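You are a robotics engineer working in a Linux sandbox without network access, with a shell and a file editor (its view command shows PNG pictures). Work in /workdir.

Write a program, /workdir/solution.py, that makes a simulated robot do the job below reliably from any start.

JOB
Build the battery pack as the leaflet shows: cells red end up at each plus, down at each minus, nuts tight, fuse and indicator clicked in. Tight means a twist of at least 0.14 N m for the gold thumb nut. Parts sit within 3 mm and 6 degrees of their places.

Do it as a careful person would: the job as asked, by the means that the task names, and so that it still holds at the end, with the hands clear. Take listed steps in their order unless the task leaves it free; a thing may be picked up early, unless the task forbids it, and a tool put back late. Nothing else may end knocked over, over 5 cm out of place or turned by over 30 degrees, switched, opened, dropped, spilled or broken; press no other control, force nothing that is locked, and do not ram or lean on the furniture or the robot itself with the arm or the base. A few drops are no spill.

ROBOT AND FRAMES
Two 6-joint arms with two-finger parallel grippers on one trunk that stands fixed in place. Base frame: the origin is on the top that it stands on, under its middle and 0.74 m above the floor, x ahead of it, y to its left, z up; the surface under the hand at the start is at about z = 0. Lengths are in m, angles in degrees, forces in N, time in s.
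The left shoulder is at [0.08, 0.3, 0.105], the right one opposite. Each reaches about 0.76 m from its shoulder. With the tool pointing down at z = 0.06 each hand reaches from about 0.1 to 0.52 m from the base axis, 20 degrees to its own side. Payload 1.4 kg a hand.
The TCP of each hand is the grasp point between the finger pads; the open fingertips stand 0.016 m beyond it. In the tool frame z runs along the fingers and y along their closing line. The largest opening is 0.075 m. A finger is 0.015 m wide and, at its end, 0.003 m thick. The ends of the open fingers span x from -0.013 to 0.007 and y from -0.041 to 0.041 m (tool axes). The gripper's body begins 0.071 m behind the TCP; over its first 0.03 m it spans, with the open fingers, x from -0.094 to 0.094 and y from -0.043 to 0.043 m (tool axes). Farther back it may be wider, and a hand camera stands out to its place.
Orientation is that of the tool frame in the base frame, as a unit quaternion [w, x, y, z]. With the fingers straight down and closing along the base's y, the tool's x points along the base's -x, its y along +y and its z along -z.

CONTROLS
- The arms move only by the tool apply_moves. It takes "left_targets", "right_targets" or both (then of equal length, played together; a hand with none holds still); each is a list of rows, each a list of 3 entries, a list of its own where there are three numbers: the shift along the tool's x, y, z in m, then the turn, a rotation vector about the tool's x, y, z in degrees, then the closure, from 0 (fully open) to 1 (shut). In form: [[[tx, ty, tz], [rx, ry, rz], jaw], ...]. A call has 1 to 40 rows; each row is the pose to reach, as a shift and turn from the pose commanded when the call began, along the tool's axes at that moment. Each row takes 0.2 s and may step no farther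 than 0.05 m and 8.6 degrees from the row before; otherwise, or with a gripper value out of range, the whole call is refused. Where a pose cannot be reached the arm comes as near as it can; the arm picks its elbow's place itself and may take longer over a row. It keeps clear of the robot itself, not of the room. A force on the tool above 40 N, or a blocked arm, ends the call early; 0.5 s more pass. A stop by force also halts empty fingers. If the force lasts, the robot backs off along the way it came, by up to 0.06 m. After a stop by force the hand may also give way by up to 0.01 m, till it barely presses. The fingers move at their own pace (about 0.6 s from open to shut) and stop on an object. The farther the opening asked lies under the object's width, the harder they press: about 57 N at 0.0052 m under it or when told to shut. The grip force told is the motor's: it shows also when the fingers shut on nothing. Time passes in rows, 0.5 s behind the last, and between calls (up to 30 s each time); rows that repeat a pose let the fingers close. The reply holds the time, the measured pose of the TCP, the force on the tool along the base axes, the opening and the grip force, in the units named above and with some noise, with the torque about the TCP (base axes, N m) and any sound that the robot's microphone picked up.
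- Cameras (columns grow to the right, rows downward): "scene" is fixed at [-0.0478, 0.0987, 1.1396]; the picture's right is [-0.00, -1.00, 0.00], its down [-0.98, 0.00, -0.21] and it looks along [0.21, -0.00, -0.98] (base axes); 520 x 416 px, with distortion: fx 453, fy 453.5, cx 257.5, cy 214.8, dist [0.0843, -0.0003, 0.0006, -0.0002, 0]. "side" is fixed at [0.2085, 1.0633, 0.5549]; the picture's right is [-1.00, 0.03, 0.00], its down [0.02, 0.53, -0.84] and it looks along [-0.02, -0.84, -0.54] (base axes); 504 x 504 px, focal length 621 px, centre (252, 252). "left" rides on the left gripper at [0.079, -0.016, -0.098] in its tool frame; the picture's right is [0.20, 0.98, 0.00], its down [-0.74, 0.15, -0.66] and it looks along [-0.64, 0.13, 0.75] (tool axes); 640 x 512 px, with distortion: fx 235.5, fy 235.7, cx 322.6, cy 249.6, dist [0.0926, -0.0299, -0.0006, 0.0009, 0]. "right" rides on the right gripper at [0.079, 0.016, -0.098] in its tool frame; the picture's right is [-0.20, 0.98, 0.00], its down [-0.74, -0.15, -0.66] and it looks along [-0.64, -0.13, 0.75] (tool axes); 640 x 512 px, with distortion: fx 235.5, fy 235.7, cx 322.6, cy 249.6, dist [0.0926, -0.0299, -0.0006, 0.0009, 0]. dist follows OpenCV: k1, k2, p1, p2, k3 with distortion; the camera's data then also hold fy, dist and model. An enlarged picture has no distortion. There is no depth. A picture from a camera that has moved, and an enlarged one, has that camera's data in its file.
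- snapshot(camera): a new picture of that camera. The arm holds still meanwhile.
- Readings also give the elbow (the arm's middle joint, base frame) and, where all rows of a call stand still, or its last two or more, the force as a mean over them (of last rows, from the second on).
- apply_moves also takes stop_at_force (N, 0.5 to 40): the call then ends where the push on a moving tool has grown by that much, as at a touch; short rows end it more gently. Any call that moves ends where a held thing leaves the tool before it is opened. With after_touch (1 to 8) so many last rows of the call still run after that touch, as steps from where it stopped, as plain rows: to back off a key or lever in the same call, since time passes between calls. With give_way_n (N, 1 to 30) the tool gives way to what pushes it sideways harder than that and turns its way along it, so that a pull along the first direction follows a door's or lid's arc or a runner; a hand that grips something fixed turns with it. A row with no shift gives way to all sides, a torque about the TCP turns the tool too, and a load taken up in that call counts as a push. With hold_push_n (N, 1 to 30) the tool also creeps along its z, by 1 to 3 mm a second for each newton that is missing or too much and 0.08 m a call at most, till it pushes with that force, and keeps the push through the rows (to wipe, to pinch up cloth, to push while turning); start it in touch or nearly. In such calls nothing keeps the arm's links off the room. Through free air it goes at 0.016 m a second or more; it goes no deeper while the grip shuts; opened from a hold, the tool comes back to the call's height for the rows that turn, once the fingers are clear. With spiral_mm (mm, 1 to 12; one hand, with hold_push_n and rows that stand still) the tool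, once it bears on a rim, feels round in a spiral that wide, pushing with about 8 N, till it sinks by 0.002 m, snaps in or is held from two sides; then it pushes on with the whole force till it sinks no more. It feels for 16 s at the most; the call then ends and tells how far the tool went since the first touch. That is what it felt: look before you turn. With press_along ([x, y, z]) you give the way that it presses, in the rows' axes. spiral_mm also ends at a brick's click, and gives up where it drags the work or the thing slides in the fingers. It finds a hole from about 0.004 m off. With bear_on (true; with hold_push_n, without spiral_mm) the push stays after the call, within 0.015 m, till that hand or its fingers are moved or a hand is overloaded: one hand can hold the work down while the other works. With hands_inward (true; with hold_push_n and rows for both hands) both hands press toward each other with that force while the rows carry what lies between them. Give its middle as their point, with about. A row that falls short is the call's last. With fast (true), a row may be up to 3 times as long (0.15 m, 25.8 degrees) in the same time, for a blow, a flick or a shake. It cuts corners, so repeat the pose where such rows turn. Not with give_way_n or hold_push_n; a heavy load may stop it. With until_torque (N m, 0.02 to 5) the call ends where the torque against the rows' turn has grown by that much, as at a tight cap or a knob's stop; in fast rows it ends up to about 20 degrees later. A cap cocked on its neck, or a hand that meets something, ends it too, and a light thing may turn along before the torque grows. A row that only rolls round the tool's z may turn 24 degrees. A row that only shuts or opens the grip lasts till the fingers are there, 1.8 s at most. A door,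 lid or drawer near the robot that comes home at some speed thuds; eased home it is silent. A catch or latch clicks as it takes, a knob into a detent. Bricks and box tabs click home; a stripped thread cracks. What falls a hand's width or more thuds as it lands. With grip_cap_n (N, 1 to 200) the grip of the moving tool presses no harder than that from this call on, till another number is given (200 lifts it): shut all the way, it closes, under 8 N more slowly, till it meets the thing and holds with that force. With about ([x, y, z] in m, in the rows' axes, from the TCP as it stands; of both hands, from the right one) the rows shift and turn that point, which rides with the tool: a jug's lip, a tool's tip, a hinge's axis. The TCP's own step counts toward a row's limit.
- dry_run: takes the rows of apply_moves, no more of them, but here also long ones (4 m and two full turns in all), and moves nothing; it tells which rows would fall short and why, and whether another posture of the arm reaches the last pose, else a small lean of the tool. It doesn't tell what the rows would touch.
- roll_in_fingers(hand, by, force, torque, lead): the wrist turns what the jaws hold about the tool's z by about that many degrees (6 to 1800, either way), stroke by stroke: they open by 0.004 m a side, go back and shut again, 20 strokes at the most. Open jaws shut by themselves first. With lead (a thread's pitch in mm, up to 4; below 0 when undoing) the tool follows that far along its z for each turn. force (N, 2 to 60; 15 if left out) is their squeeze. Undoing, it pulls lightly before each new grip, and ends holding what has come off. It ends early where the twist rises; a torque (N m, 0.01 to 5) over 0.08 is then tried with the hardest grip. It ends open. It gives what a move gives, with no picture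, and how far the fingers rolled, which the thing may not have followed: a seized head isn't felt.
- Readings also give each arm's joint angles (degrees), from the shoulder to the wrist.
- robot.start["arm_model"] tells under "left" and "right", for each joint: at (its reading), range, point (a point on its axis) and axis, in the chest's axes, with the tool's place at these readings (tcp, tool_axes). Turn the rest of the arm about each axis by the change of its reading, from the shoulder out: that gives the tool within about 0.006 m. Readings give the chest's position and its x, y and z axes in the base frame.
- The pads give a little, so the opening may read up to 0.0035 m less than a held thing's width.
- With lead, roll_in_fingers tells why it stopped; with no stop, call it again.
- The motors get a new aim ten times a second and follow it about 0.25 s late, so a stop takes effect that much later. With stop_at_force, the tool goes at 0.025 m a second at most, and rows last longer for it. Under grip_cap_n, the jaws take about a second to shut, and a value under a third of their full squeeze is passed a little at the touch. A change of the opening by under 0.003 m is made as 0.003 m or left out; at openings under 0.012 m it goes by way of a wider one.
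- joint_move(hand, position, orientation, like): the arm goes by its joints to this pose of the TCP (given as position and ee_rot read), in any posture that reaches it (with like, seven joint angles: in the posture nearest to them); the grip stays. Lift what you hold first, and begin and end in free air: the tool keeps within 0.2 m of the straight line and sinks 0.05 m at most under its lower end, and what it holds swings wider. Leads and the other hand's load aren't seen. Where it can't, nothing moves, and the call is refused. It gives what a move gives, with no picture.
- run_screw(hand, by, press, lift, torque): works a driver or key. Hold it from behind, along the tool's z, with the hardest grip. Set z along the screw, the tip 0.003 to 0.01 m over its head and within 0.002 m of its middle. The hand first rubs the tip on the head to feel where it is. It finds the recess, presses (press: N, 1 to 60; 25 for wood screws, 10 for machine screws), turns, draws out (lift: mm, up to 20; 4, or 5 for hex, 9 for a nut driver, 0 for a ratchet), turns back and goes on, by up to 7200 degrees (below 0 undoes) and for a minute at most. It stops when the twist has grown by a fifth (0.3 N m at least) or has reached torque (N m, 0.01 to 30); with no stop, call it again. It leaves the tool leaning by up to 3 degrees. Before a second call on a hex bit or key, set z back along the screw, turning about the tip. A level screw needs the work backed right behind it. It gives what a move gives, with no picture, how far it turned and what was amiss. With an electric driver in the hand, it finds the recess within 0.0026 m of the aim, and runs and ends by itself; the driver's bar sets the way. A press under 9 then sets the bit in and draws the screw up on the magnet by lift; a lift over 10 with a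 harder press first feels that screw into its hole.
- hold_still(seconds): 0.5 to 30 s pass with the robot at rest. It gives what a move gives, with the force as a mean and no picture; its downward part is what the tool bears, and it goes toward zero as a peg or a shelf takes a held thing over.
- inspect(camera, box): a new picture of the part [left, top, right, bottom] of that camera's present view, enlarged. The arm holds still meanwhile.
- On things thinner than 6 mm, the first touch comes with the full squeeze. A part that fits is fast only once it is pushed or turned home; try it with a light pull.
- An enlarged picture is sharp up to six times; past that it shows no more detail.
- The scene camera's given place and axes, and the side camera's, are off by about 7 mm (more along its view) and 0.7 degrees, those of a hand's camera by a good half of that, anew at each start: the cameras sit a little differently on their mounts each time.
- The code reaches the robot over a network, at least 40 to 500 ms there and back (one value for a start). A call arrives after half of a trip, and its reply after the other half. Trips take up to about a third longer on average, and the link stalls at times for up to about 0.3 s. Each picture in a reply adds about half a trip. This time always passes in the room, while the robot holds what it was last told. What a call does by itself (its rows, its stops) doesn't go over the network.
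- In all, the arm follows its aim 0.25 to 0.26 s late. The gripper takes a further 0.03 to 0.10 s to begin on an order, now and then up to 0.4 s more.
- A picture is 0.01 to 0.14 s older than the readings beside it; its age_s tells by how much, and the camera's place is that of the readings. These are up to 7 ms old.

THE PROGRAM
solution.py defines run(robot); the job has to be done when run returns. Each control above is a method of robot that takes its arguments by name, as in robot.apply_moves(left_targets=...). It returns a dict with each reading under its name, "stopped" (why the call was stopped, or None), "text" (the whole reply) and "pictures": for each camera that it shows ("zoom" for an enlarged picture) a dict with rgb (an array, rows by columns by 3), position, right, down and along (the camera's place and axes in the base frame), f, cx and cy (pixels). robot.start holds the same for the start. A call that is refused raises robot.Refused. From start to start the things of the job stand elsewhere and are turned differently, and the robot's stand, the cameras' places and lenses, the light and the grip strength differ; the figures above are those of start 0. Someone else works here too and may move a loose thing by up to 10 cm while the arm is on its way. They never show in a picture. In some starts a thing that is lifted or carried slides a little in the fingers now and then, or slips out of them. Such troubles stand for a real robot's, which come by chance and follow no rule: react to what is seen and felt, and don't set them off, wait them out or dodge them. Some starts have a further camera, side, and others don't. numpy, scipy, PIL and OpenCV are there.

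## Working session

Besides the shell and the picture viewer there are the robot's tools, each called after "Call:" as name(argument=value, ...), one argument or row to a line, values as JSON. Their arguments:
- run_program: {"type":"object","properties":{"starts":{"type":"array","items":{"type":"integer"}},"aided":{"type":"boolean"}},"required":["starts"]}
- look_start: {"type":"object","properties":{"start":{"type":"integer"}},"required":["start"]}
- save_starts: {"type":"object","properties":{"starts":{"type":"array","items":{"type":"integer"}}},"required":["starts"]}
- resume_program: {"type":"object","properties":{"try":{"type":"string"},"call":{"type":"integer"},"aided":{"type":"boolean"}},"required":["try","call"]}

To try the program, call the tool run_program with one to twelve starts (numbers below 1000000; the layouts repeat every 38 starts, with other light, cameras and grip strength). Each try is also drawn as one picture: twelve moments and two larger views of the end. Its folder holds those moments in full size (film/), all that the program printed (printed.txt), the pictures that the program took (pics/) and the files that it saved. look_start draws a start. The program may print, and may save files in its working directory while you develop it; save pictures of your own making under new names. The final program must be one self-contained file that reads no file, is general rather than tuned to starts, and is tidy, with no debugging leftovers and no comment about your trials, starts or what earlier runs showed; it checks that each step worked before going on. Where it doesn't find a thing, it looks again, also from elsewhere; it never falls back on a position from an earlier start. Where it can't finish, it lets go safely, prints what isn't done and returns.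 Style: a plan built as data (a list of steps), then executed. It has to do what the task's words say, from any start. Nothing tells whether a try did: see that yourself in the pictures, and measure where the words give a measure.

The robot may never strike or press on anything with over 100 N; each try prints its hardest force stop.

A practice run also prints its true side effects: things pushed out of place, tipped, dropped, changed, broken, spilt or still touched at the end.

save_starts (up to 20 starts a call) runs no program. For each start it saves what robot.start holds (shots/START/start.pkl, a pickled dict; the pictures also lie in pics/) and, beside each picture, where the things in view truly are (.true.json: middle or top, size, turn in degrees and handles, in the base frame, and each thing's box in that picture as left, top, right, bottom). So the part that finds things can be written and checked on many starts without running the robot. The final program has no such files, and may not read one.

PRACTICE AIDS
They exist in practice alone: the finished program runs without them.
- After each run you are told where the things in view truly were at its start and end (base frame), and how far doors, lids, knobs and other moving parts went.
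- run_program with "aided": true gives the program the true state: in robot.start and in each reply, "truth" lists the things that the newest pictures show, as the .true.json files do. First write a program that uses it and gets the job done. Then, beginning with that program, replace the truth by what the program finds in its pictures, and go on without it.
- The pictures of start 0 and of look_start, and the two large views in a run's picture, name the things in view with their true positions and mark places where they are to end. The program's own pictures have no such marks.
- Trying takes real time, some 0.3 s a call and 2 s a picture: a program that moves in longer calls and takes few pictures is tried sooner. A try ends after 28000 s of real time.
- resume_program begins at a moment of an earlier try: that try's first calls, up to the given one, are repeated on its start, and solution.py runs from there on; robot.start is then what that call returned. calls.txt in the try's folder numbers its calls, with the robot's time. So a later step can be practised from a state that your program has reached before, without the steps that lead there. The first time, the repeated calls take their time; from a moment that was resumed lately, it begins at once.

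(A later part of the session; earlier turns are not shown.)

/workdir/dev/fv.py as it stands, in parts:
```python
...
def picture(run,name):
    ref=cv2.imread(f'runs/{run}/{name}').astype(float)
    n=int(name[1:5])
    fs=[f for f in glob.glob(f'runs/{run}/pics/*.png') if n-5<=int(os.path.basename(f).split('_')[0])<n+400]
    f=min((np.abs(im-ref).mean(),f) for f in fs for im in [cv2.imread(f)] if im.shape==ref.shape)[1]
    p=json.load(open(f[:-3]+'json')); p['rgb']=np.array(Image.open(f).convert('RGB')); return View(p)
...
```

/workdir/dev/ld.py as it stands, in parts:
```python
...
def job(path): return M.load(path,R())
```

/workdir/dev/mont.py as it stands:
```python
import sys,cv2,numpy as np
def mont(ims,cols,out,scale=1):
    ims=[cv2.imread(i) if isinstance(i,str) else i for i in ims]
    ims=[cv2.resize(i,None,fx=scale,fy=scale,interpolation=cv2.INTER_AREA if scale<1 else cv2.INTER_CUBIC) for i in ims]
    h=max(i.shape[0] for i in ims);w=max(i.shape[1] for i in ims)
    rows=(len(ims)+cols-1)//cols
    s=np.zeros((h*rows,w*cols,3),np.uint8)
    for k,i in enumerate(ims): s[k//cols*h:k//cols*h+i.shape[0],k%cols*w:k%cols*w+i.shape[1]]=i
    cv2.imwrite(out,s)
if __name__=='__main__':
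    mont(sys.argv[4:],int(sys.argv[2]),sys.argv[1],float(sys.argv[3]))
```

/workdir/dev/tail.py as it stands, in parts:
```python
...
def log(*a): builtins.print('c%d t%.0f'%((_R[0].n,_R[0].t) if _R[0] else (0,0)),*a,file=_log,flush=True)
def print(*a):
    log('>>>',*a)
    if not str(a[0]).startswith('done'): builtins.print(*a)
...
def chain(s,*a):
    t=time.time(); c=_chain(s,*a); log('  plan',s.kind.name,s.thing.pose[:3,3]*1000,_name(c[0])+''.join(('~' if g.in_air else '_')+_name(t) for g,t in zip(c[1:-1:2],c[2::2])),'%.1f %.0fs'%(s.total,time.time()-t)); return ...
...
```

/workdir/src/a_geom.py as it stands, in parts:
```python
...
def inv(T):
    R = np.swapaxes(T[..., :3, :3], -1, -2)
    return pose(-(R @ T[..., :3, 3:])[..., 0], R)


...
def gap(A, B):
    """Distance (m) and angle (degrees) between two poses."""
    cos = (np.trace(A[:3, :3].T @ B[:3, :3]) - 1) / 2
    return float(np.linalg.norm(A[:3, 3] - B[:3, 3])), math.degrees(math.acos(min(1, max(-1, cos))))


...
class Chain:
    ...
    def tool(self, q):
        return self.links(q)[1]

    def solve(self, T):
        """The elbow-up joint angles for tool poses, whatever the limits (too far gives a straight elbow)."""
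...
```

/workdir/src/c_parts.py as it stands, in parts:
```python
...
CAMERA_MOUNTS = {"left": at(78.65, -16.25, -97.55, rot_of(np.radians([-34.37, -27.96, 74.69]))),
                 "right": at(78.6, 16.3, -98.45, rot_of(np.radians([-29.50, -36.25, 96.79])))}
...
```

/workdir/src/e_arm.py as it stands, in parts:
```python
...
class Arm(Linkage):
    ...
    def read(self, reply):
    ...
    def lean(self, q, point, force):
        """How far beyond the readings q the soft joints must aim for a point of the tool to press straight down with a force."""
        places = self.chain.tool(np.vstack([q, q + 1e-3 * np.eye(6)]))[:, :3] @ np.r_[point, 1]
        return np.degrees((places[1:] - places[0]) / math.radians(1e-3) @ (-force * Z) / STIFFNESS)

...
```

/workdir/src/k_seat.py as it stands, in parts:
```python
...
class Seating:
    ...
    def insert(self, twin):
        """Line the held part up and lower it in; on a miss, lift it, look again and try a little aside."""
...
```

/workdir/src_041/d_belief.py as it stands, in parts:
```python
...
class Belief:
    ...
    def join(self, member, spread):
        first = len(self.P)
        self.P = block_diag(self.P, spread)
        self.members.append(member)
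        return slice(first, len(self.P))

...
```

```bash
cd /workdir && for s in 50; do echo "=== $s"; awk '/STEP 11/{f=1} f' runs/048_start$s/log.txt | grep -v -e ' find ' -e creep -e ' pack ' | cut -c1-170 | sed -n 43,100p; done;  for s in 56; do echo "=== $s"; awk '/STEP 11/{f=1} f' runs/048_start$s/log.txt | grep -v -e ' find ' -e creep -e ' pack ' | grep -v 'look' | cut -c1-170 | head -80; done; python3 dev/mont.py view/m.png 3 0.8 runs/048_start40/v1247.jpg runs/048_start40/v1250.jpg runs/048_start58/v1252.jpg runs/048_start50/v1258.jpg runs/048_start50/v1264.jpg runs/048_start50/v1298.jpg
```

```text
=== 50
c1316 t1707   found ['fuse'] missing []
c1316 t1707   plan fuse [ 414.04 -111.44    4.17] R+80@15_R-62@17 11.5 2s
c1319 t1714     look r fus 0.00/0 d0.0 a0.0
c1319 t1714 >>> fuse clicked in: the fuse is not where it was
c1334 t1724   found ['fuse'] missing []
c1337 t1734   found ['fuse'] missing []
c1337 t1734   plan fuse [ 414.45 -111.1     4.93] R+80@15_R-62@17 11.6 3s
c1340 t1742     look r fus 0.00/0 d0.0 a0.0
c1340 t1742 >>> fuse clicked in: the fuse is not where it was
c1355 t1752   found ['fuse'] missing []
c1358 t1761   found ['fuse'] missing []
c1358 t1761   plan fuse [ 414.76 -111.55    4.26] R+80@15_R-62@17 11.4 3s
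c1361 t1768     look r fus 0.00/0 d0.0 a0.0
c1361 t1768 >>> fuse clicked in: the fuse is not where it was
c1376 t1778   found ['fuse'] missing []
c1380 t1790   found ['fuse'] missing []
c1380 t1790   plan fuse [ 414.96 -111.97    4.24] R+80@15_R-62@17 11.7 2s
c1383 t1798     look r fus 0.00/0 d0.0 a0.0
c1383 t1798 >>> fuse clicked in: the fuse is not where it was
c1398 t1809   found ['fuse'] missing []
c1401 t1818   found ['fuse'] missing []
c1401 t1818   plan fuse [ 414.39 -111.83    4.27] R+80@15_R-62@17 11.5 2s
c1404 t1826     look r fus 0.00/0 d0.0 a0.0
c1404 t1826 >>> fuse clicked in: the fuse is not where it was
c1404 t1826 >>> gave up: the fuse is not where it was
c1404 t1826 >>> not done: fuse clicked in; indicator clicked in
c1410 t1836 END real 2601
=== 56
c1270 t1451 STEP 11 fuse clicked in real 2451
c1273 t1455   found ['fuse'] missing []
c1273 t1455   plan fuse [185.59 171.92   4.49] L+90@15_L-55@17 10.9 14s
c1284 t1479     gripped w 24.8 F 58
c1286 t1481   plan fuse [184.53 174.28  34.07] L+89@15_L-55@17 11.2 3s
c1295 t1496   plan fuse [190.72 381.88   4.11] L-55@17 2.4 1s
c1307 t1517     gripped w 24.8 F 58
c1309 t1519   plan fuse [189.75 383.65  33.6 ] L+53@16 2.6 0s
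c1318 t1532     doubt 13.9 0.59 F [-0.6  0.4  0.5]
c1341 t1561     seen 6.3 0.76 F [ 0.5 -0.6  4.7]
c1343 t1566     firm 5.6 1.17 F [-1.3  0.2 11.3]
c1347 t1573     doubt 12.3 1.01 F [-1.5  0.  -0.1]
c1356 t1584     seen 7.8 1.37 F [-0.2  0.   5.1]
c1360 t1590     doubt 16.2 0.39 F [-0.6  0.4  0.2]
c1375 t1606     seen 6.3 0.61 F [-0.5  0.1  4.9]
c1377 t1611     firm 6.0 1.12 F [ 0.4 -0.9 12.3]
c1381 t1618     doubt 14.7 1.03 F [ 1.  -1.4 -0.4]
c1390 t1629     seen 7.8 1.97 F [0.5 1.4 5.8]
c1394 t1634     doubt 17.7 0.37 F [-0.6 -0.4  0.5]
c1408 t1650     seen 6.8 0.79 F [ 0.3 -1.1  3. ]
c1412 t1655     doubt 15.7 0.33 F [ 1.7 -0.5  0.6]
c1422 t1666     seen 6.3 1.28 F [ 0.3 -0.6  4. ]
c1424 t1671     firm 5.9 1.93 F [ 0.5 -1.  12.7]
c1428 t1678     doubt 10.5 1.01 F [ 1.4 -0.4  0.1]
c1446 t1697     seen 7.6 2.87 F [0.1 0.  4.4]
c1450 t1703     doubt 18.3 0.38 F [1.3 0.  0.4]
c1465 t1720     seen 6.6 1.72 F [-0.4 -0.2  3.6]
c1467 t1724     firm 6.1 1.97 F [ 0.  -0.2 11.8]
c1468 t1730 >>> fuse clicked in: the fuse does not go in
c1471 t1733   plan fuse [318.51  30.79  96.05] L+50@13_R-55@17 8.3 2s
c1483 t1754   plan fuse [ 98.47 -92.45   4.03] L-55@17 2.8 1s
c1492 t1763     gripped w 24.8 F 58
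c1494 t1765   plan fuse [ 96.78 -89.73  27.51] L+55@16 1.8 0s
c1506 t1779     doubt 10.4 0.58 F [ 1.  -0.6  0.7]
c1529 t1807     seen 6.3 0.94 F [ 0.3 -0.7  4.9]
c1531 t1812     firm 2.2 1.79 F [ 1.6 -1.3 10.3]
c1532 t1816     press -1.0 6.00 F [-1.5  1.9  6.4]
c1533 t1818     press -0.7 10.00 F [ 0.6 -0.6  9.8]
c1534 t1820     press 1.0 13.00 F [-0.2 -0.3 12.4]
c1535 t1822    !! apply_moves {'heard': 'snap'} None
c1535 t1822     press 5.1 16.00 F [ 1.7 -1.2 14.1]
c1539 t1830     home 0.2 0.24 F [-0.2 -0.5 -1.2]
c1539 t1830 >>> done: fuse clicked in
c1539 t1830 STEP 12 indicator clicked in real 3004
c1545 t1840   found ['indicator'] missing []
c1545 t1840   plan indicator [306.96 181.63  -1.14] L+0@13 1.0 1s
c1553 t1852     gripped w 35.0 F 58
c1555 t1854   plan indicator [306.43 183.15  27.09] L+0@12 1.4 0s
c1565 t1865     doubt 11.2 0.26 F [-0.2  1.3 -0.1]
c1574 t1876     seen 3.6 0.26 F [ 0.5 -1.4  5.8]
c1575 t1878     press -0.8 6.00 F [ 0.8 -1.2  6.3]
c1576 t1879     press 2.3 10.00 F [0.2 0.9 7.6]
c1577 t1881     press 3.0 13.00 F [-0.6 -1.3 12.4]
c1578 t1882     press 3.5 16.00 F [-0.2 -0.6 16.9]
c1579 t1884     press 4.1 19.00 F [-1.3  0.5 19.5]
c1580 t1885     press 4.3 22.00 F [-0.7 -1.  22.2]
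c1584 t1891     home 1.3 0.42 F [-0.7  0.4 -1.4]
c1584 t1891 >>> indicator clicked in: the indicator has not clicked in
c1598 t1912     press 0.5 6.00 F [0.3 0.  5.8]
c1599 t1914     press 1.8 12.00 F [ 0.6 -0.3 11.5]
c1600 t1915    !! apply_moves {'heard': 'snap'} None
c1600 t1915     press 3.0 16.00 F [ 0.  -0.5 14.7]
c1604 t1921     home 0.1 0.16 F [ 1.2  0.2 -1. ]
c1604 t1921 >>> done: indicator clicked in
c1610 t1930 END real 3112
```

View /workdir/view/m.png

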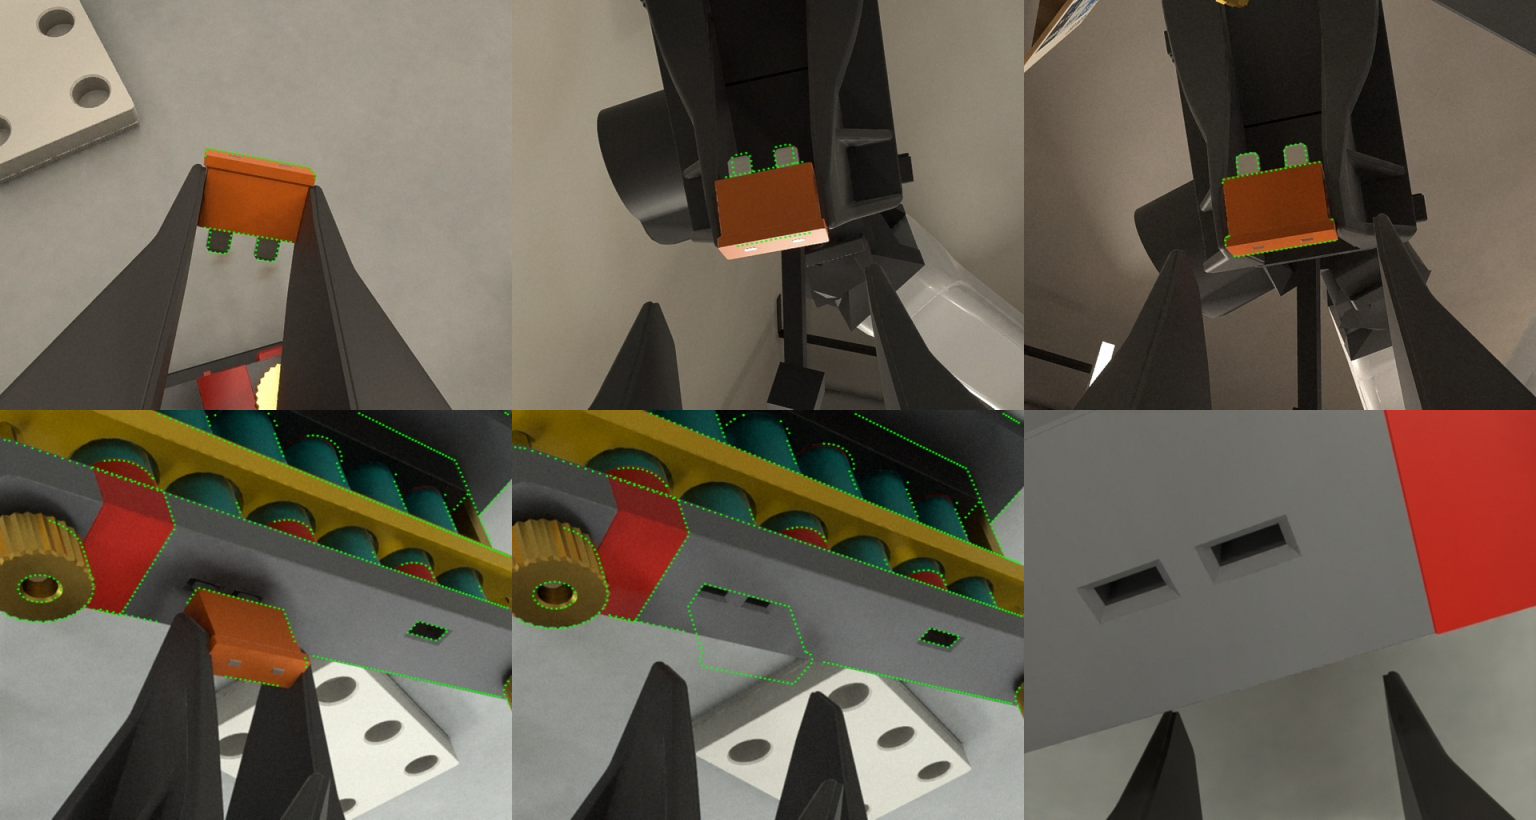

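```bash
cd /workdir && cat > dev/fusetab.py <<'E'
import glob,re,sys
for p in sorted(glob.glob('runs/*/log.txt')):
    if p<'runs/'+sys.argv[1]: continue
    L=open(p).read().split('\n'); on=False; out=[]
    for l in L:
        if 'STEP 11' in l: on=True
        if 'STEP 12' in l or 'END' in l: on=False
        if not on: continue
        w=l.split()
        if len(w)<3: continue
        if w[2]=='plan': 
            s=l.split(']')[1].split()[0]
            if out and out[-1].startswith('['): out[-1]='['+s+']'
            else: out.append('['+s+']')
        elif w[2]=='seen': out.append('s'+w[3]+'/'+w[4])
        elif w[2]=='firm': out.append('F'+w[3])
        elif w[2]=='press': out.append('p'+w[3])
        elif w[2]=='home': out.append('H'+w[3])
        elif 'snap' in l: out.append('SNAP')
        elif w[2]=='>>>': out.append('<'+l.split(':')[-1].strip()[-22:]+'>')
    if out: print(p[5:-8],' '.join(out)[:420])
E
python3 dev/fusetab.py 020; cat src/e_arm.py
```

```text
033_start1 <3 >>> done nut 1 tight> <s now the measured one> <2 >>> done nut 2 tight> [L-1@11] s4.5/0.67 p0.0 p0.4 p2.3 SNAP p6.0 H0.1 <> done fuse clicked in> [L+0@13_L+0@13] <003 m and 2.0 degrees)> [L+0@13_L+0@13] <004 m and 2.0 degrees)> [L+0@13_L+0@13] <005 m and 1.0 degrees)> [L+0@13_L+0@13] <004 m and 1.0 degrees)> [L+0@13_L+0@13] <005 m and 1.0 degrees)> [L+0@13_L+0@13] <005 m and 1.0 degrees)> [L+0@13_L+0@13] <005 m an
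036_start0 <nut 2 tight> <nut 1 tight> <se is not where it was> [R+63@16] s5.7/1.66 s5.8/0.91 s6.3/1.69 s5.3/1.11 p0.5 p2.2 p6.7 SNAP p11.2 H0.1 <fuse clicked in> [L+2@10_L+0@13] <here it can be gripped> <or is not where it was> [L+0@12] s2.0/0.54 p1.5 p1.8 p2.4 SNAP p3.8 H-0.0 <indicator clicked in>
037_start22 [L+89@11_L-55@17] <here it can be gripped> [L+62@16] s4.7/1.08 p1.0 p2.9 p6.4 SNAP <003 m and 1.0 degrees)> <006 m and 0.0 degrees)> <s now the measured one> [L+61@16~R-47@18] <ut to 0 mm on the fuse> [L+51@16] <se is not where it was> [L+52@17] <003 m and 0.0 degrees)> [R+55@16] s6.4/0.96 s5.6/1.08 s4.9/0.45 p1.0 p3.0 p5.2 SNAP p9.1 H0.2 <fuse clicked in>
038_start6 [L+46@16] s5.0/0.43 p0.4 p2.0 p4.6 SNAP p9.5 H0.2 <fuse clicked in>
040_start10 [L+47@15] s5.6/0.67 p0.6 p2.3 p4.8 SNAP p9.2 H0.2 <fuse clicked in>
040_start31 <hand can take the fuse> <hand can take the fuse> <hand can take the fuse> <hand can take the fuse> <hand can take the fuse> <hand can take the fuse> <hand can take the fuse> <hand can take the fuse> <hand can take the fuse> <; indicator clicked in>
041_start19 [R-40@18] <in the right arm's way> [L-2@12] s7.4/0.30 s7.1/0.66 s7.5/0.32 s7.5/1.13 s7.3/0.36 s7.7/1.74 s8.4/1.48 s7.1/1.44 <he fuse does not go in> [L-3@12] s6.3/0.24 s6.2/0.26 s6.4/0.59 s6.4/0.23 s6.3/0.70 s6.5/0.26 s7.4/2.03 s7.4/2.78 <he fuse does not go in> [L-2@13] s6.6/0.79 s6.9/0.89 s6.2/0.55 s7.7/2.07 s6.2/0.64 s6.4/0.95 s6.5/0.80 s8.1/1.79 <he fuse does not go in> [L-2@13] s6.6/1.06 s7.0/1.04 s7.9/0.54 s8.0
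041_start24 [L+0@12] s5.3/0.64 p-0.0 p0.3 p2.1 SNAP p6.0 H0.1 <fuse clicked in>
041_start25 [L+123@11_L-55@17] <here it can be gripped> [L+53@18] <se is not where it was> [L+53@18] s5.4/0.25 p0.2 p1.2 p3.8 SNAP p8.6 H0.1 <fuse clicked in>
041_start3 [L+70@15] s4.9/1.91 p3.2 p4.1 p5.0 p7.4 SNAP p13.1 H0.0 <fuse clicked in>
041_start30 [L+60@17] s5.7/0.84 s5.9/0.41 s5.7/0.11 s5.8/1.14 s5.7/0.80 s6.1/1.08 s6.1/1.13 s6.5/1.83 <he fuse does not go in> [L+61@17] s5.8/1.29 s5.8/0.28 s5.6/0.72 s6.2/0.93 s5.7/0.76 s5.6/0.59 s5.3/0.13 p0.8 p1.8 p4.7 SNAP p9.1 H0.2 <fuse clicked in>
041_start31 [L+96@11_L-100@14~R-40@18] <005 m and 0.0 degrees)> [L+105@12_L+55@17] <here it can be gripped> [L+48@17] s5.3/1.83 p0.8 p2.2 p4.7 SNAP p8.2 H0.3 <fuse clicked in>
042_start19 [L-40@18] <005 m and 0.0 degrees)> [L+2@12] s5.5/1.10 p0.1 p0.9 p2.7 SNAP p6.6 H0.1 <> done fuse clicked in>
048_start40 [L+112@13~R-40@18] <ies a little elsewhere> <g the fuse to its seat> <g the fuse to its seat> <g the fuse to its seat> <g the fuse to its seat> <g the fuse to its seat> <g the fuse to its seat> <g the fuse to its seat> <g the fuse to its seat> <; indicator clicked in> <e to put the fuse down>
048_start43 [L+80@15] s6.5/1.00 F1.4 p-1.7 p-0.6 p0.5 SNAP p4.5 H0.3 <fuse clicked in>
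048_start47 [L+105@11_R-62@17] <s now the measured one> [L+48@16] s5.3/0.63 p0.7 p2.1 p2.9 SNAP p8.5 H0.1 <fuse clicked in>
048_start50 <se is not where it was> [R+62@17] s5.1/0.93 p0.2 p4.4 <use is not in its seat> [R+80@15_R-62@17] <se is not where it was> [R+80@15_R-62@17] <se is not where it was> [R+80@15_R-62@17] <se is not where it was> [R+80@15_R-62@17] <se is not where it was> [R+80@15_R-62@17] <se is not where it was> [R+80@15_R-62@17] <se is not where it was> <se is not where it was> <; indicator clicked in>
048_start56 [L+53@16] s6.3/0.76 F5.6 s7.8/1.37 s6.3/0.61 F6.0 s7.8/1.97 s6.8/0.79 s6.3/1.28 F5.9 s7.6/2.87 s6.6/1.72 F6.1 <he fuse does not go in> [L+55@16] s6.3/0.94 F2.2 p-1.0 p-0.7 p1.0 SNAP p5.1 H0.2 <fuse clicked in>
048_start58 [L+100@15~R-40@18] <t to 32 mm on the fuse> [L+100@15~R-40@18] <t to 33 mm on the fuse> [L+100@15~R-47@18] <t to 32 mm on the fuse> [L+100@15~R-40@18] <t to 32 mm on the fuse> [L+100@15~R-40@18] <t to 32 mm on the fuse> [L+100@15~R-40@18] <t to 32 mm on the fuse> [L+100@15~R-40@18] <t to 32 mm on the fuse> [L+100@15~R-40@18] <t to 32 mm on the fuse> <t to 32 mm on the fuse> <; indicator clicked in>
import contextlib
import itertools
import re

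from d_belief import *

# -------------------------------------------------------------------- arms

ROW_SHIFT, ROW_TURN, ROWS_PER_CALL = 0.045, 8.2, 40
BAR = 7
LINK_RADII = [0.042, 0.036, 0.034]
STIFFNESS = np.array([80, 80, 80, 10, 10, 10])


class Trouble(Exception):
    """A step did not go as it should."""


class Slipped(Trouble):
    """What the fingers held has left them."""


class Arm(Linkage):
    limbs_at = limbs_shape = None

    def __init__(self, robot, belief, side):
        start = robot.start
        super().__init__(belief, Chain(start["arm_model"][side], np.array(start["chest position"])))
        self.robot, self.side = robot, side
        self.camera = Body(belief, CAMERA_MOUNTS[side], spread_of(4.0, 0.45), self)
        self.held, self.grip = None, None
        self.trim = np.zeros(6)
        self.barred = []
        self.read(start)
        self.aim, self.aim_known = self.chain.tool(self.q), False
        self.jaw = float(np.clip(1 - self.width / FULL_OPENING, 0, 1))

    def read(self, reply):
        w, x, y, z = reply[self.side + "_ee_rot"]
        T = pose(reply[self.side + "_position"], Rotation.from_quat([x, y, z, w]).as_matrix())
        self.moved_to(self.chain.solve(T))
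        self.width = reply[self.side + "_gripper_width"]
        self.force = np.array(reply[self.side + "_force"], float)
        self.torque = np.array(reply[self.side + "_torque"], float)
        self.reply = reply

    @property
    def opening(self):
        return int(round(self.width / MM))

    def grip_now(self):
        """The grip on the held part, as it was last seen."""
        return Grip(inv(self.held.T), self.grip.width, self.grip.depth, self.grip.cost, self.grip.rough)

    def limbs(self):
        """The upper arm, forearm and wrist as a shape in the base frame."""
        if self.limbs_at is not self.q:
            joints = self.posture(self.q)[0]
            ball = np.vstack([ring(0, 0, 0, 1, 6), ring(0, 0, 0.8, 0.6, 3), ring(0, 0, -0.8, 0.6, 3, 60)])
            self.limbs_at, self.limbs_shape = self.q, Shape(
                Solid(np.vstack([a + r * ball, b + r * ball]) / MM, "none") for a, b, r in zip(joints, joints[1:], LINK_RADII))
        return self.limbs_shape

    def rows(self, aims):
        back = inv(self.aim)
        return [[D[:3, 3].tolist(), np.degrees(vec_of(D[:3, :3])).tolist(), self.jaw] for D in (back @ T for T in aims)]

    def spaced(self, aims, stretch):
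        """The aims, with more between any that are farther apart than a row may step."""
        spaced = [self.aim]
        for aim in aims:
            far, turn = gap(spaced[-1], aim)
            count = int(max(far / 0.049, turn / 8.5) / stretch) + 1
            spaced += [blend(spaced[-1], aim, k / count) for k in range(1, count)] + [aim]
        return spaced[1:]

    def follow(self, aims, **options):
        """Command the motors through poses, one a row."""
        aims = self.spaced(aims, 3 if options.get("fast") else 1)
        while aims:
            count = 1
            while count < min(len(aims), ROWS_PER_CALL) and gap(self.aim, aims[count])[1] < 150:
                count += 1
            reply = self.robot.apply_moves(**{self.side + "_targets": self.rows(aims[:count])}, **options)
            self.read(reply)
            self.aim, aims = aims[count - 1], aims[count:]
            short = [text for key, text in reply.items() if "out of reach" in key]
            if short:
                self.barred.append(self.q)
            if reply["stopped"] or short:
                self.aim, self.aim_known = self.chain.tool(self.q + self.trim * bool(short)), False
                why = reply["stopped"] or short[0]
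                raise (Slipped if "left the tool" in why else Trouble)(f"the {self.side} arm was stopped: {why}")

    def balks_at(self, aims):
        """The readings, away from here, at which the robot would fall short of the aims."""
        aims = aims[::-1 - len(aims) // ROWS_PER_CALL][::-1]
        aims = list(itertools.takewhile(lambda T: gap(self.aim, T)[1] < 170, aims))
        short = aims and re.search(r"short: row ([\d, ]+)", self.robot.dry_run(**{self.side + "_targets": self.rows(aims)})["text"])
        readings = [self.chain.solve(aims[int(row) - 1]) for row in re.findall(r"\d+", short.group(1) if short else "")]
        return [q for q in readings if np.abs(q - self.q).max() > BAR]

    def take_aim(self):
        """In free air: make sure of the pose that the motors aim at, if the robot lets the arm go there."""
        if not self.aim_known:
            limits = self.chain.limits
            T = self.chain.tool(np.clip(self.q, limits[:, 0] + 1, limits[:, 1] - 1))
            x, y, z, w = Rotation.from_matrix(T[:3, :3]).as_quat()
            with contextlib.suppress(self.robot.Refused):
                self.read(self.robot.joint_move(hand=self.side, position=T[:3, 3].tolist(), orientation=[w, x, y, z],
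                                                like=self.reply[self.side + "_joint angles"]))
                self.aim, self.aim_known, self.trim = T, True, np.zeros(6)

    def aim_for(self, T, push=0):
        """The pose to command for the tool to come to T, and to push down there with so many newtons."""
        q, limits = self.readings_for(T), self.chain.limits
        if push:
            q = q + self.lean(q, np.zeros(3), push)
        return self.chain.tool(np.clip(q + self.trim, limits[:, 0] + 0.3, limits[:, 1] - 0.3))

    def line(self, aim, step):
        far, turn = gap(self.aim, aim)
        count = max(math.ceil(far / step), math.ceil(turn / min(ROW_TURN, 400 * step + 1)), 1)
        return [blend(self.aim, aim, (k + 1) / count) for k in range(count)]

    def glide(self, T, step=0.012):
        """Move the tool straight to the true pose T, by that step a row."""
        self.follow(self.line(self.aim_for(T), step))

    def miss(self, T, points):
        """How far points that ride with the tool are from where they would be at T, mostly sideways."""
        return float(np.linalg.norm((carry(self.pose, points) - carry(T, points)) * [1, 1, 0.6], axis=1).max())

    def settle(self, T, points=((0, 0, 0.01),), within=0.0005, tries=5):
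        """Lean on the joints' friction till the tool is at T."""
        for _ in range(tries):
            if self.miss(T, points) < within:
                break
            self.trim = np.clip(self.trim + 0.8 * (self.readings_for(T) - self.q), -2.5, 2.5)
            self.glide(T)
        return self.miss(T, points)

    def steer(self, here, T):
        """Go on to T, making up for how far the tool is from where it should be now."""
        self.trim = np.clip(self.trim + 0.7 * (self.readings_for(here) - self.q), -2.5, 2.5)
        self.glide(T, 0.003)

    def lean(self, q, point, force):
        """How far beyond the readings q the soft joints must aim for a point of the tool to press straight down with a force."""
        places = self.chain.tool(np.vstack([q, q + 1e-3 * np.eye(6)]))[:, :3] @ np.r_[point, 1]
        return np.degrees((places[1:] - places[0]) / math.radians(1e-3) @ (-force * Z) / STIFFNESS)

    def bear_down(self, T, point, force):
        aim = self.chain.tool(self.readings_for(T) + self.lean(self.q, point, force))
        self.follow(self.line(aim, 0.004) + [aim])

    def set_jaws(self, opening, **options):
        self.jaw = float(np.clip(1 - opening / FULL_OPENING, 0, 1))
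        self.follow([self.aim], **options)

    def rest(self, seconds=0.5):
        self.read(self.robot.hold_still(seconds=seconds))
```

```bash
cd /workdir && grep -l spiral -r dev src_038 runs/*/solution.py 2>/dev/null | head; ls runs/048_start50 | grep -v -e '^v0' -e '^v1' -e '^m[01]' -e '^f[01]' | head -30; grep -E '^ *(125[6-9]|126[0-3])\b' runs/048_start50/calls.txt | cut -c1-600; awk '/STEP 11/{f=1} f' runs/048_start50/log.txt | grep creep | head -20
```

```text
calls.txt
film
film.png
log.txt
pics
printed.txt
s10_597.pkl
s11_1165.pkl
s1_80.pkl
s2_108.pkl
s3_138.pkl
s4_189.pkl
s5_241.pkl
s6_314.pkl
s7_352.pkl
s8_401.pkl
s9_504.pkl
solution.py
1256 1623.5 s apply_moves
1257 1626.2 s apply_moves
1258 1626.5 s inspect
1259 1630.0 s apply_moves
1260 1632.7 s apply_moves
1261 1635.9 s apply_moves
1262 1637.3 s apply_moves
1263 1638.9 s apply_moves
c1245 t1612     creep 12.9 0.41 F [-0.9  0.   0.5]
c1246 t1613     creep 9.6 0.87 F [-0.3  0.1  0.7]
c1247 t1614     creep 9.0 0.83 F [-0.5  0.4  1. ]
c1248 t1615     creep 8.5 0.70 F [-0.1 -1.  -0.5]
c1249 t1616     creep 8.7 0.63 F [-0.3 -0.3  1. ]
c1250 t1617     creep 7.7 0.41 F [-0.4  0.9  0.3]
c1251 t1618     creep 7.6 0.93 F [-3.5 -2.9  3.6]
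c1252 t1619     creep 7.9 0.88 F [-3.2 -1.   3.2]
c1253 t1620     creep 7.8 0.80 F [-4.3 -1.   3.2]
c1254 t1622     creep 7.7 0.60 F [-4.9 -1.6  2.6]
c1255 t1622     creep 7.6 0.46 F [-4.8 -1.2  2.5]
c1256 t1624     creep 7.5 0.78 F [-5.2 -1.5  4.8]
```

```bash
cd /workdir && ls runs/048_start50/pics | grep -E '^12(3|4|5|6)' | head -20; python3 - <<'E'
import cv2,numpy as np,glob
ims=[]
for n in (1239,1243,1244,1258):
    f=glob.glob('runs/048_start50/pics/%d_*.png'%n)+glob.glob('runs/048_start50/pics/%03d_*.png'%n)
    print(n,f)
E
python3 dev/mont.py view/m.png 2 1.2 runs/048_start50/v1239.jpg runs/048_start50/v1244.jpg runs/048_start50/v1258.jpg runs/048_start50/v1243.jpg
```

```text
1236_zoom.json
1236_zoom.png
1244_zoom.json
1244_zoom.png
1245_zoom.json
1245_zoom.png
1246_zoom.json
1246_zoom.png
1247_zoom.json
1247_zoom.png
1248_zoom.json
1248_zoom.png
1249_zoom.json
1249_zoom.png
1250_zoom.json
1250_zoom.png
1251_zoom.json
1251_zoom.png
1252_zoom.json
1252_zoom.png
1239 []
1243 []
1244 ['runs/048_start50/pics/1244_zoom.png', 'runs/048_start50/pics/1244_zoom.png']
1258 []
```

View /workdir/view/m.png

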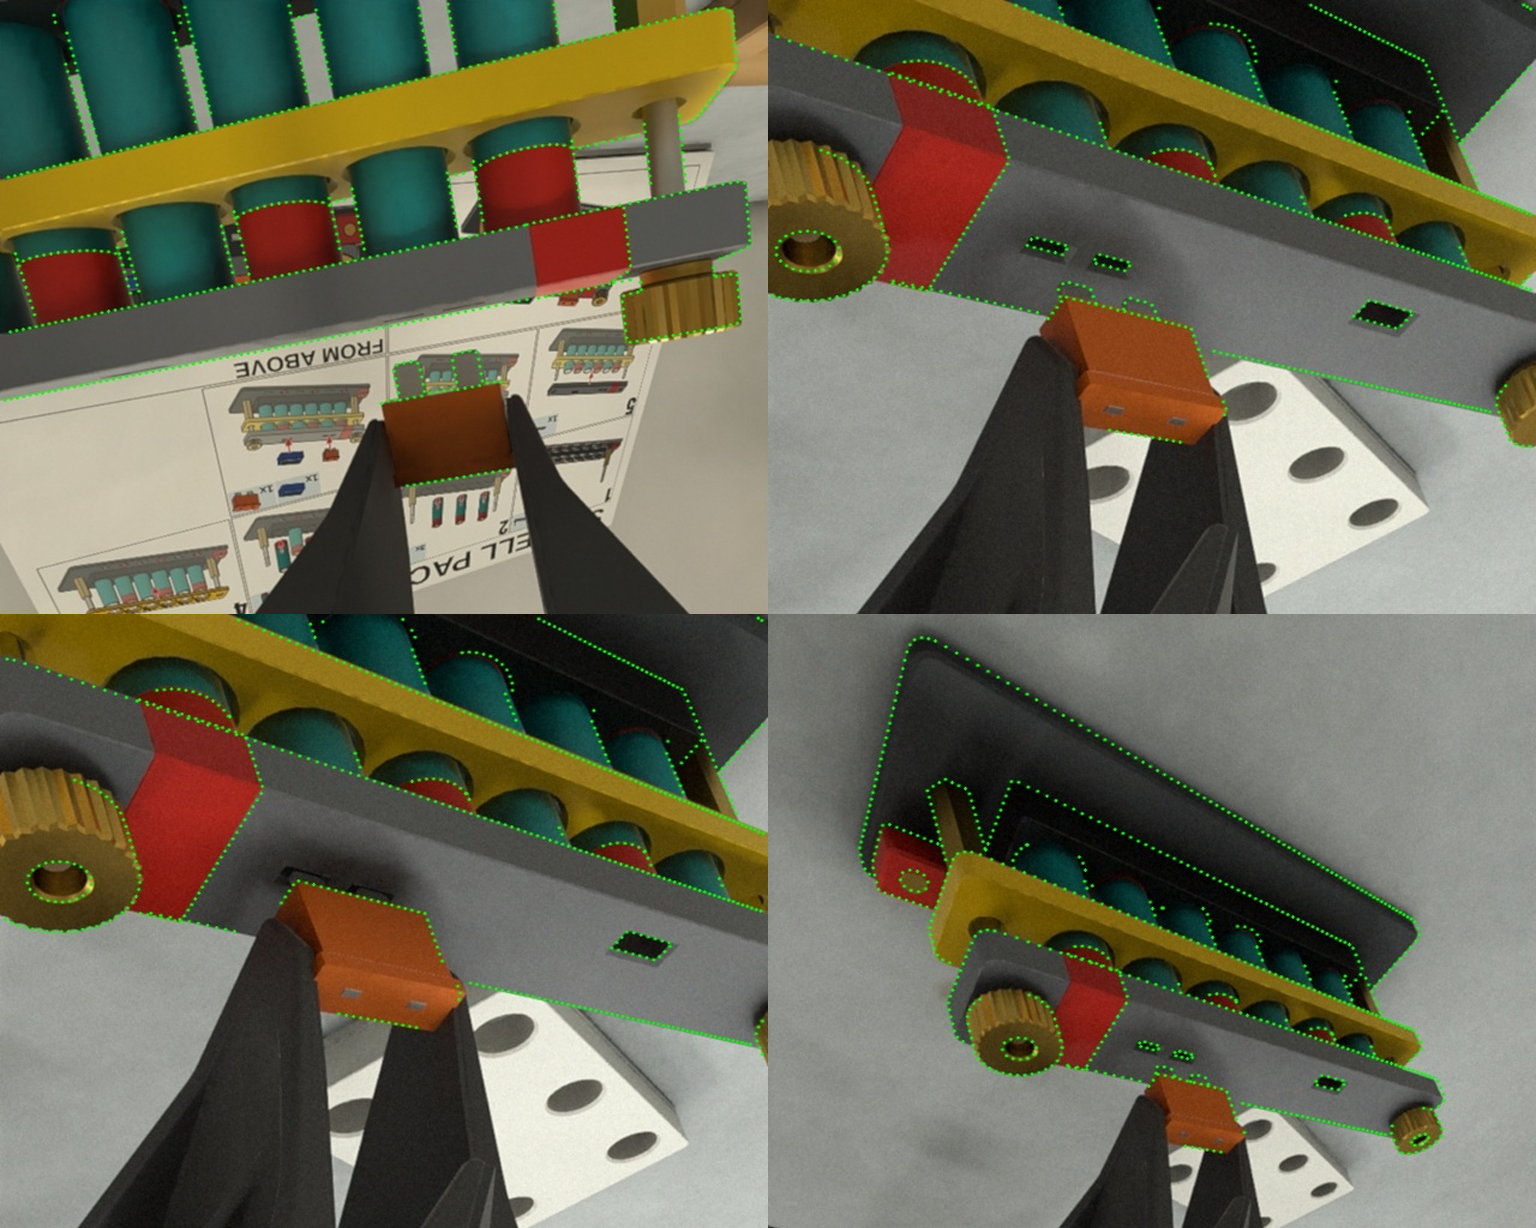

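```bash
cd /workdir && cat dev/ld.py dev/fv.py; cat > /tmp/a.py <<'E'
import sys; sys.path.insert(0,'/workdir/dev')
from ld import *
from fv import picture
for run,pk,v,side in (('048_start50','s11_1165.pkl','v1239.jpg',1),('048_start56','s11_1270.pkl','v1318.jpg',0)):
    j=job('runs/%s/%s'%(run,pk)); arm=j.bench.arms[side]
    view=picture('runs/'+run,v)
    q=arm.chain.solve(view.told@inv(CAMERA_MOUNTS[arm.side])); print(run,arm.side,q,'limits',arm.chain.limits.T)
    for F in (6,10,13,16,22):
        l=arm.lean(q,np.array([0,0,.016]),F); T=arm.chain.tool(q+l); print(F,l,gap(T,arm.chain.tool(q)),arm.chain.solve(T)-q-l)
E
OMP_NUM_THREADS=1 python3 /tmp/a.py
```

```text
import sys,os,types,pickle
os.chdir('/tmp')
src=open('/workdir/solution.py').read()
M=types.ModuleType('M'); sys.modules['M']=M; exec(compile(src,'solution.py','exec'),M.__dict__)
globals().update({k:v for k,v in M.__dict__.items() if not k.startswith('__') and k!='print'})
os.chdir('/workdir')
class R:
    n=0;t=0
def job(path): return M.load(path,R())
"""python3 dev/fv.py run state call kindindex side: rerun the finder on the picture behind f<call>.jpg"""
import sys,glob; sys.path.insert(0,'/workdir/dev')
from ld import *
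import json
from PIL import Image
def picture(run,name):
    ref=cv2.imread(f'runs/{run}/{name}').astype(float)
    n=int(name[1:5])
    fs=[f for f in glob.glob(f'runs/{run}/pics/*.png') if n-5<=int(os.path.basename(f).split('_')[0])<n+400]
    f=min((np.abs(im-ref).mean(),f) for f in fs for im in [cv2.imread(f)] if im.shape==ref.shape)[1]
    p=json.load(open(f[:-3]+'json')); p['rgb']=np.array(Image.open(f).convert('RGB')); return View(p)
if __name__=='__main__':
    run,state,call,k,side=sys.argv[1:6]
    j=job(f'/workdir/runs/{run}/{state}.pkl'); kind,count,clues=INVENTORY[int(k)]
    v=picture(run,'f%04d.jpg'%int(call)); arm=j.bench.arms[side=='right']; arm.moved_to(arm.chain.solve(v.told@inv(CAMERA_MOUNTS[side])))
    v.name=side; v.pose=arm.camera.pose
    th=j.bench.all_of(kind)[0]; print(th.pose[:3,3]); j.bench.lose(th)
    v=j.finder.prepared(v); mid,a=v.spots[clues[0][0]]; pl=v.at_height(mid,clues[0][1][2]/1000)
    print(mid,pl,a*np.linalg.norm(pl-v.pose[:3,3],axis=1)**2*1e6)
    for t in j.bench.things: print(t.kind.name, v.covered([(t.shape,t.pose,0.001)])[mid[:,1].astype(int),mid[:,0].astype(int)])
    print([s.merit for s in j.finder.sightings(v,kind,clues[0],1)]); print(arm.chain.limits,arm.chain.crook)
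    h,s,val=tints(v); print(h[250,300],s[250,300],val[250,300])[ WARN:0@0.344] global loadsave.cpp:275 findDecoder imread_('runs/runs/048_start50/v1239.jpg'): can't open/read file: check file path/integrity
Traceback (most recent call last):
  File "/tmp/a.py", line 6, in <module>
    view=picture('runs/'+run,v)
  File "/workdir/dev/fv.py", line 7, in picture
    ref=cv2.imread(f'runs/{run}/{name}').astype(float)
        ^^^^^^^^^^^^^^^^^^^^^^^^^^^^^^^^^^^^^^^
AttributeError: 'NoneType' object has no attribute 'astype'
```

```bash
cd /workdir && sed -i "s#picture('runs/'+run,v)#picture(run,v)#" /tmp/a.py && OMP_NUM_THREADS=1 python3 /tmp/a.py; sed -n '/^class Chain/,$p' src/a_geom.py
```

```text
048_start50 right [ 27.94 -32.06 150.54  -0.24  88.03  -1.58] limits [[-148.    -88.     26.77  -88.      2.   -118.  ]
 [ 173.    118.    175.     88.    178.    118.  ]]
6 [0.   1.33 1.93 7.05 0.08 0.01] (0.05133596524675728, 10.304254710586045) [ 0. -0.  0. -0.  0.  0.]
10 [ 0.    2.21  3.22 11.75  0.14  0.02] (0.084854426821027, 17.173745537912556) [ 0. -0.  0.  0. -0.  0.]
13 [ 0.    2.88  4.18 15.27  0.18  0.03] (0.10953957596761162, 22.32585604559335) [ 0. -0.  0. -0.  0.  0.]
16 [ 0.    3.54  5.14 18.79  0.22  0.03] (0.13378217331654904, 27.47795926256591) [ 0. -0.  0. -0. -0.  0.]
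22 [ 0.    4.87  7.07 25.84  0.3   0.04] (0.18075177892235153, 37.782141024122296) [ 0. -0.  0.  0.  0.  0.]
048_start56 left [ 32.02  -4.64 124.61  19.3   47.9  -39.43] limits [[-148.    -88.     26.77  -88.      2.   -118.  ]
 [ 173.    118.    175.     88.    178.    118.  ]]
6 [0.   1.48 1.57 4.23 2.64 0.03] (0.03544175024507932, 7.762714856770239) [ 0.  0.  0. -0. -0.  0.]
10 [0.   2.46 2.62 7.05 4.41 0.06] (0.058769171589808974, 12.935458648078711) [ 0.  0. -0.  0.  0.  0.]
13 [0.   3.2  3.4  9.17 5.73 0.07] (0.07606495824100505, 16.812982647658593) [ 0. -0.  0.  0.  0. -0.]
16 [ 0.    3.94  4.19 11.28  7.05  0.09] (0.09316206951348667, 20.68824931561874) [ 0.  0.  0.  0.  0. -0.]
22 [ 0.    5.42  5.76 15.51  9.69  0.12] (0.12666300467050642, 28.430140796625533) [ 0. -0. -0.  0. -0. -0.]
class Chain:
    """One arm's six joints (degrees), measured out from the robot's arm model."""

    def __init__(self, model, chest):
        keep = [0, 1, 3, 4, 5, 6]
        points = np.array(model["point"], float)[keep]
        axes = np.array([unit(model["axis"][j]) for j in keep])
        tcp = np.array(model["tcp"], float)
        self.limits = np.array(model["range"], float)[keep]
        square = [0, 0, 90, 90, 90, 0]
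        for j, k in enumerate(keep):
            R = rot(axes[j], square[j] - model["at"][k])
            points[j + 1:] = points[j] + (points[j + 1:] - points[j]) @ R.T
            axes[j + 1:] = axes[j + 1:] @ R.T
            tcp = points[j] + R @ (tcp - points[j])
        points, tcp = points + chest, tcp + chest
        self.foot = np.r_[points[0, :2], 0]
        self.sense = np.sign([axes[0, 2], axes[4, 0], axes[5, 2]])
        self.shoulder = np.array([points[1, 0] - points[0, 0], points[1, 2]])
        fore = points[3] - points[2]
        self.lengths = np.array([points[2, 2] - points[1, 2], math.hypot(fore[0], fore[2]),
                                 points[3, 2] - points[4, 2]])
        self.crook = math.degrees(math.atan2(fore[0], fore[2])) - 90
        self.limits[2, 0] = max(self.limits[2, 0], 13 - self.crook)
        self.wrist = np.array([tcp[0] - points[5, 0], 0, tcp[2] - points[4, 2]])

    def links(self, q):
        """The shoulder, elbow, wrist and wrist centre, and the tool's pose."""
        q = np.asarray(q, float)
        swing = rot(Z, self.sense[0] * q[..., 0])
        pitch = np.cumsum(q[..., 1:4], -1)
        a = np.radians(pitch + [0, self.crook, 0])
        steps = self.lengths[:, None] * np.stack([np.sin(a), np.cos(a)], -1)
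        plane = self.shoulder + np.cumsum(np.concatenate([0 * steps[..., :1, :], steps], -2), -2)
        joints = plane[..., :1] * swing[..., None, :, 0] + plane[..., 1:] * Z + self.foot
        R = (swing @ rot(Y, pitch[..., 2] - 180) @ rot(X, self.sense[1] * (q[..., 4] - 90))
             @ rot(Z, self.sense[2] * q[..., 5]))
        return joints, pose(joints[..., 3, :] + R @ self.wrist, R @ DOWN)

    def tool(self, q):
        return self.links(q)[1]

    def solve(self, T):
        """The elbow-up joint angles for tool poses, whatever the limits (too far gives a straight elbow)."""
        R = T[..., :3, :3] @ DOWN
        centre = T[..., :3, 3] - R @ self.wrist - self.foot
        swing = np.degrees(np.arctan2(centre[..., 1], centre[..., 0]))
        M = rot(Z, -swing) @ R
        pitch = (np.degrees(np.arctan2(M[..., 0, 2], M[..., 2, 2])) + 250) % 360 - 70
        side = -np.degrees(np.arcsin(np.clip(M[..., 1, 2], -1, 1)))
        roll = np.degrees(np.arctan2(M[..., 1, 0], M[..., 1, 1]))
        upper, fore, neck = self.lengths
        r = np.hypot(centre[..., 0], centre[..., 1]) - neck * np.sin(np.radians(pitch)) - self.shoulder[0]
        h = centre[..., 2] - neck * np.cos(np.radians(pitch)) - self.shoulder[1]
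        cos = (r * r + h * h - upper ** 2 - fore ** 2) / (2 * upper * fore)
        bend = np.arccos(np.clip(cos, -1, 1))
        lift = np.degrees(np.arctan2(r, h) - np.arctan2(fore * np.sin(bend), upper + fore * np.cos(bend)))
        elbow = np.degrees(bend) - self.crook
        return np.stack([self.sense[0] * swing, lift, elbow, pitch - lift - elbow,
                         90 + self.sense[1] * side, self.sense[2] * roll], -1)

    def room(self, q):
        """Degrees to the nearest joint limit (below zero: beyond it); a straight wrist counts as one."""
        room = np.minimum(q - self.limits[:, 0], self.limits[:, 1] - q)
        return (room - [0, 0, 0, 0, 12, 0]).min(-1)

    def loads(self, q):
        """Roughly the torques (N m) that the arm's weight puts on its joints."""
        joints, T = self.links(q)
        swing = rot(Z, self.sense[0] * q[..., 0])
        hand = T[..., :3, 3] + T[..., :3, :3] @ [-0.02, 0, -0.09]
        out = lambda p: ((p - self.foot) * swing[..., 0]).sum(-1)
        r = [out(joints[..., k, :]) for k in range(4)] + [out(hand)]
        moment = np.cross(hand - joints[..., 3, :], -9.0 * Z)
        side_axis = (swing @ rot(Y, q[..., 1:4].sum(-1) - 180))[..., 0] * self.sense[1]
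        wrist = 4.0 * (r[3] - r[2]) + 9.0 * (r[4] - r[2])
        elbow = wrist + 22.0 * (r[2] - r[1])
        return np.stack([0 * wrist, elbow + 34.0 * (r[1] - r[0]), elbow, wrist, (moment * side_axis).sum(-1),
                         -(moment * T[..., :3, 2]).sum(-1) * self.sense[2]], -1)
```

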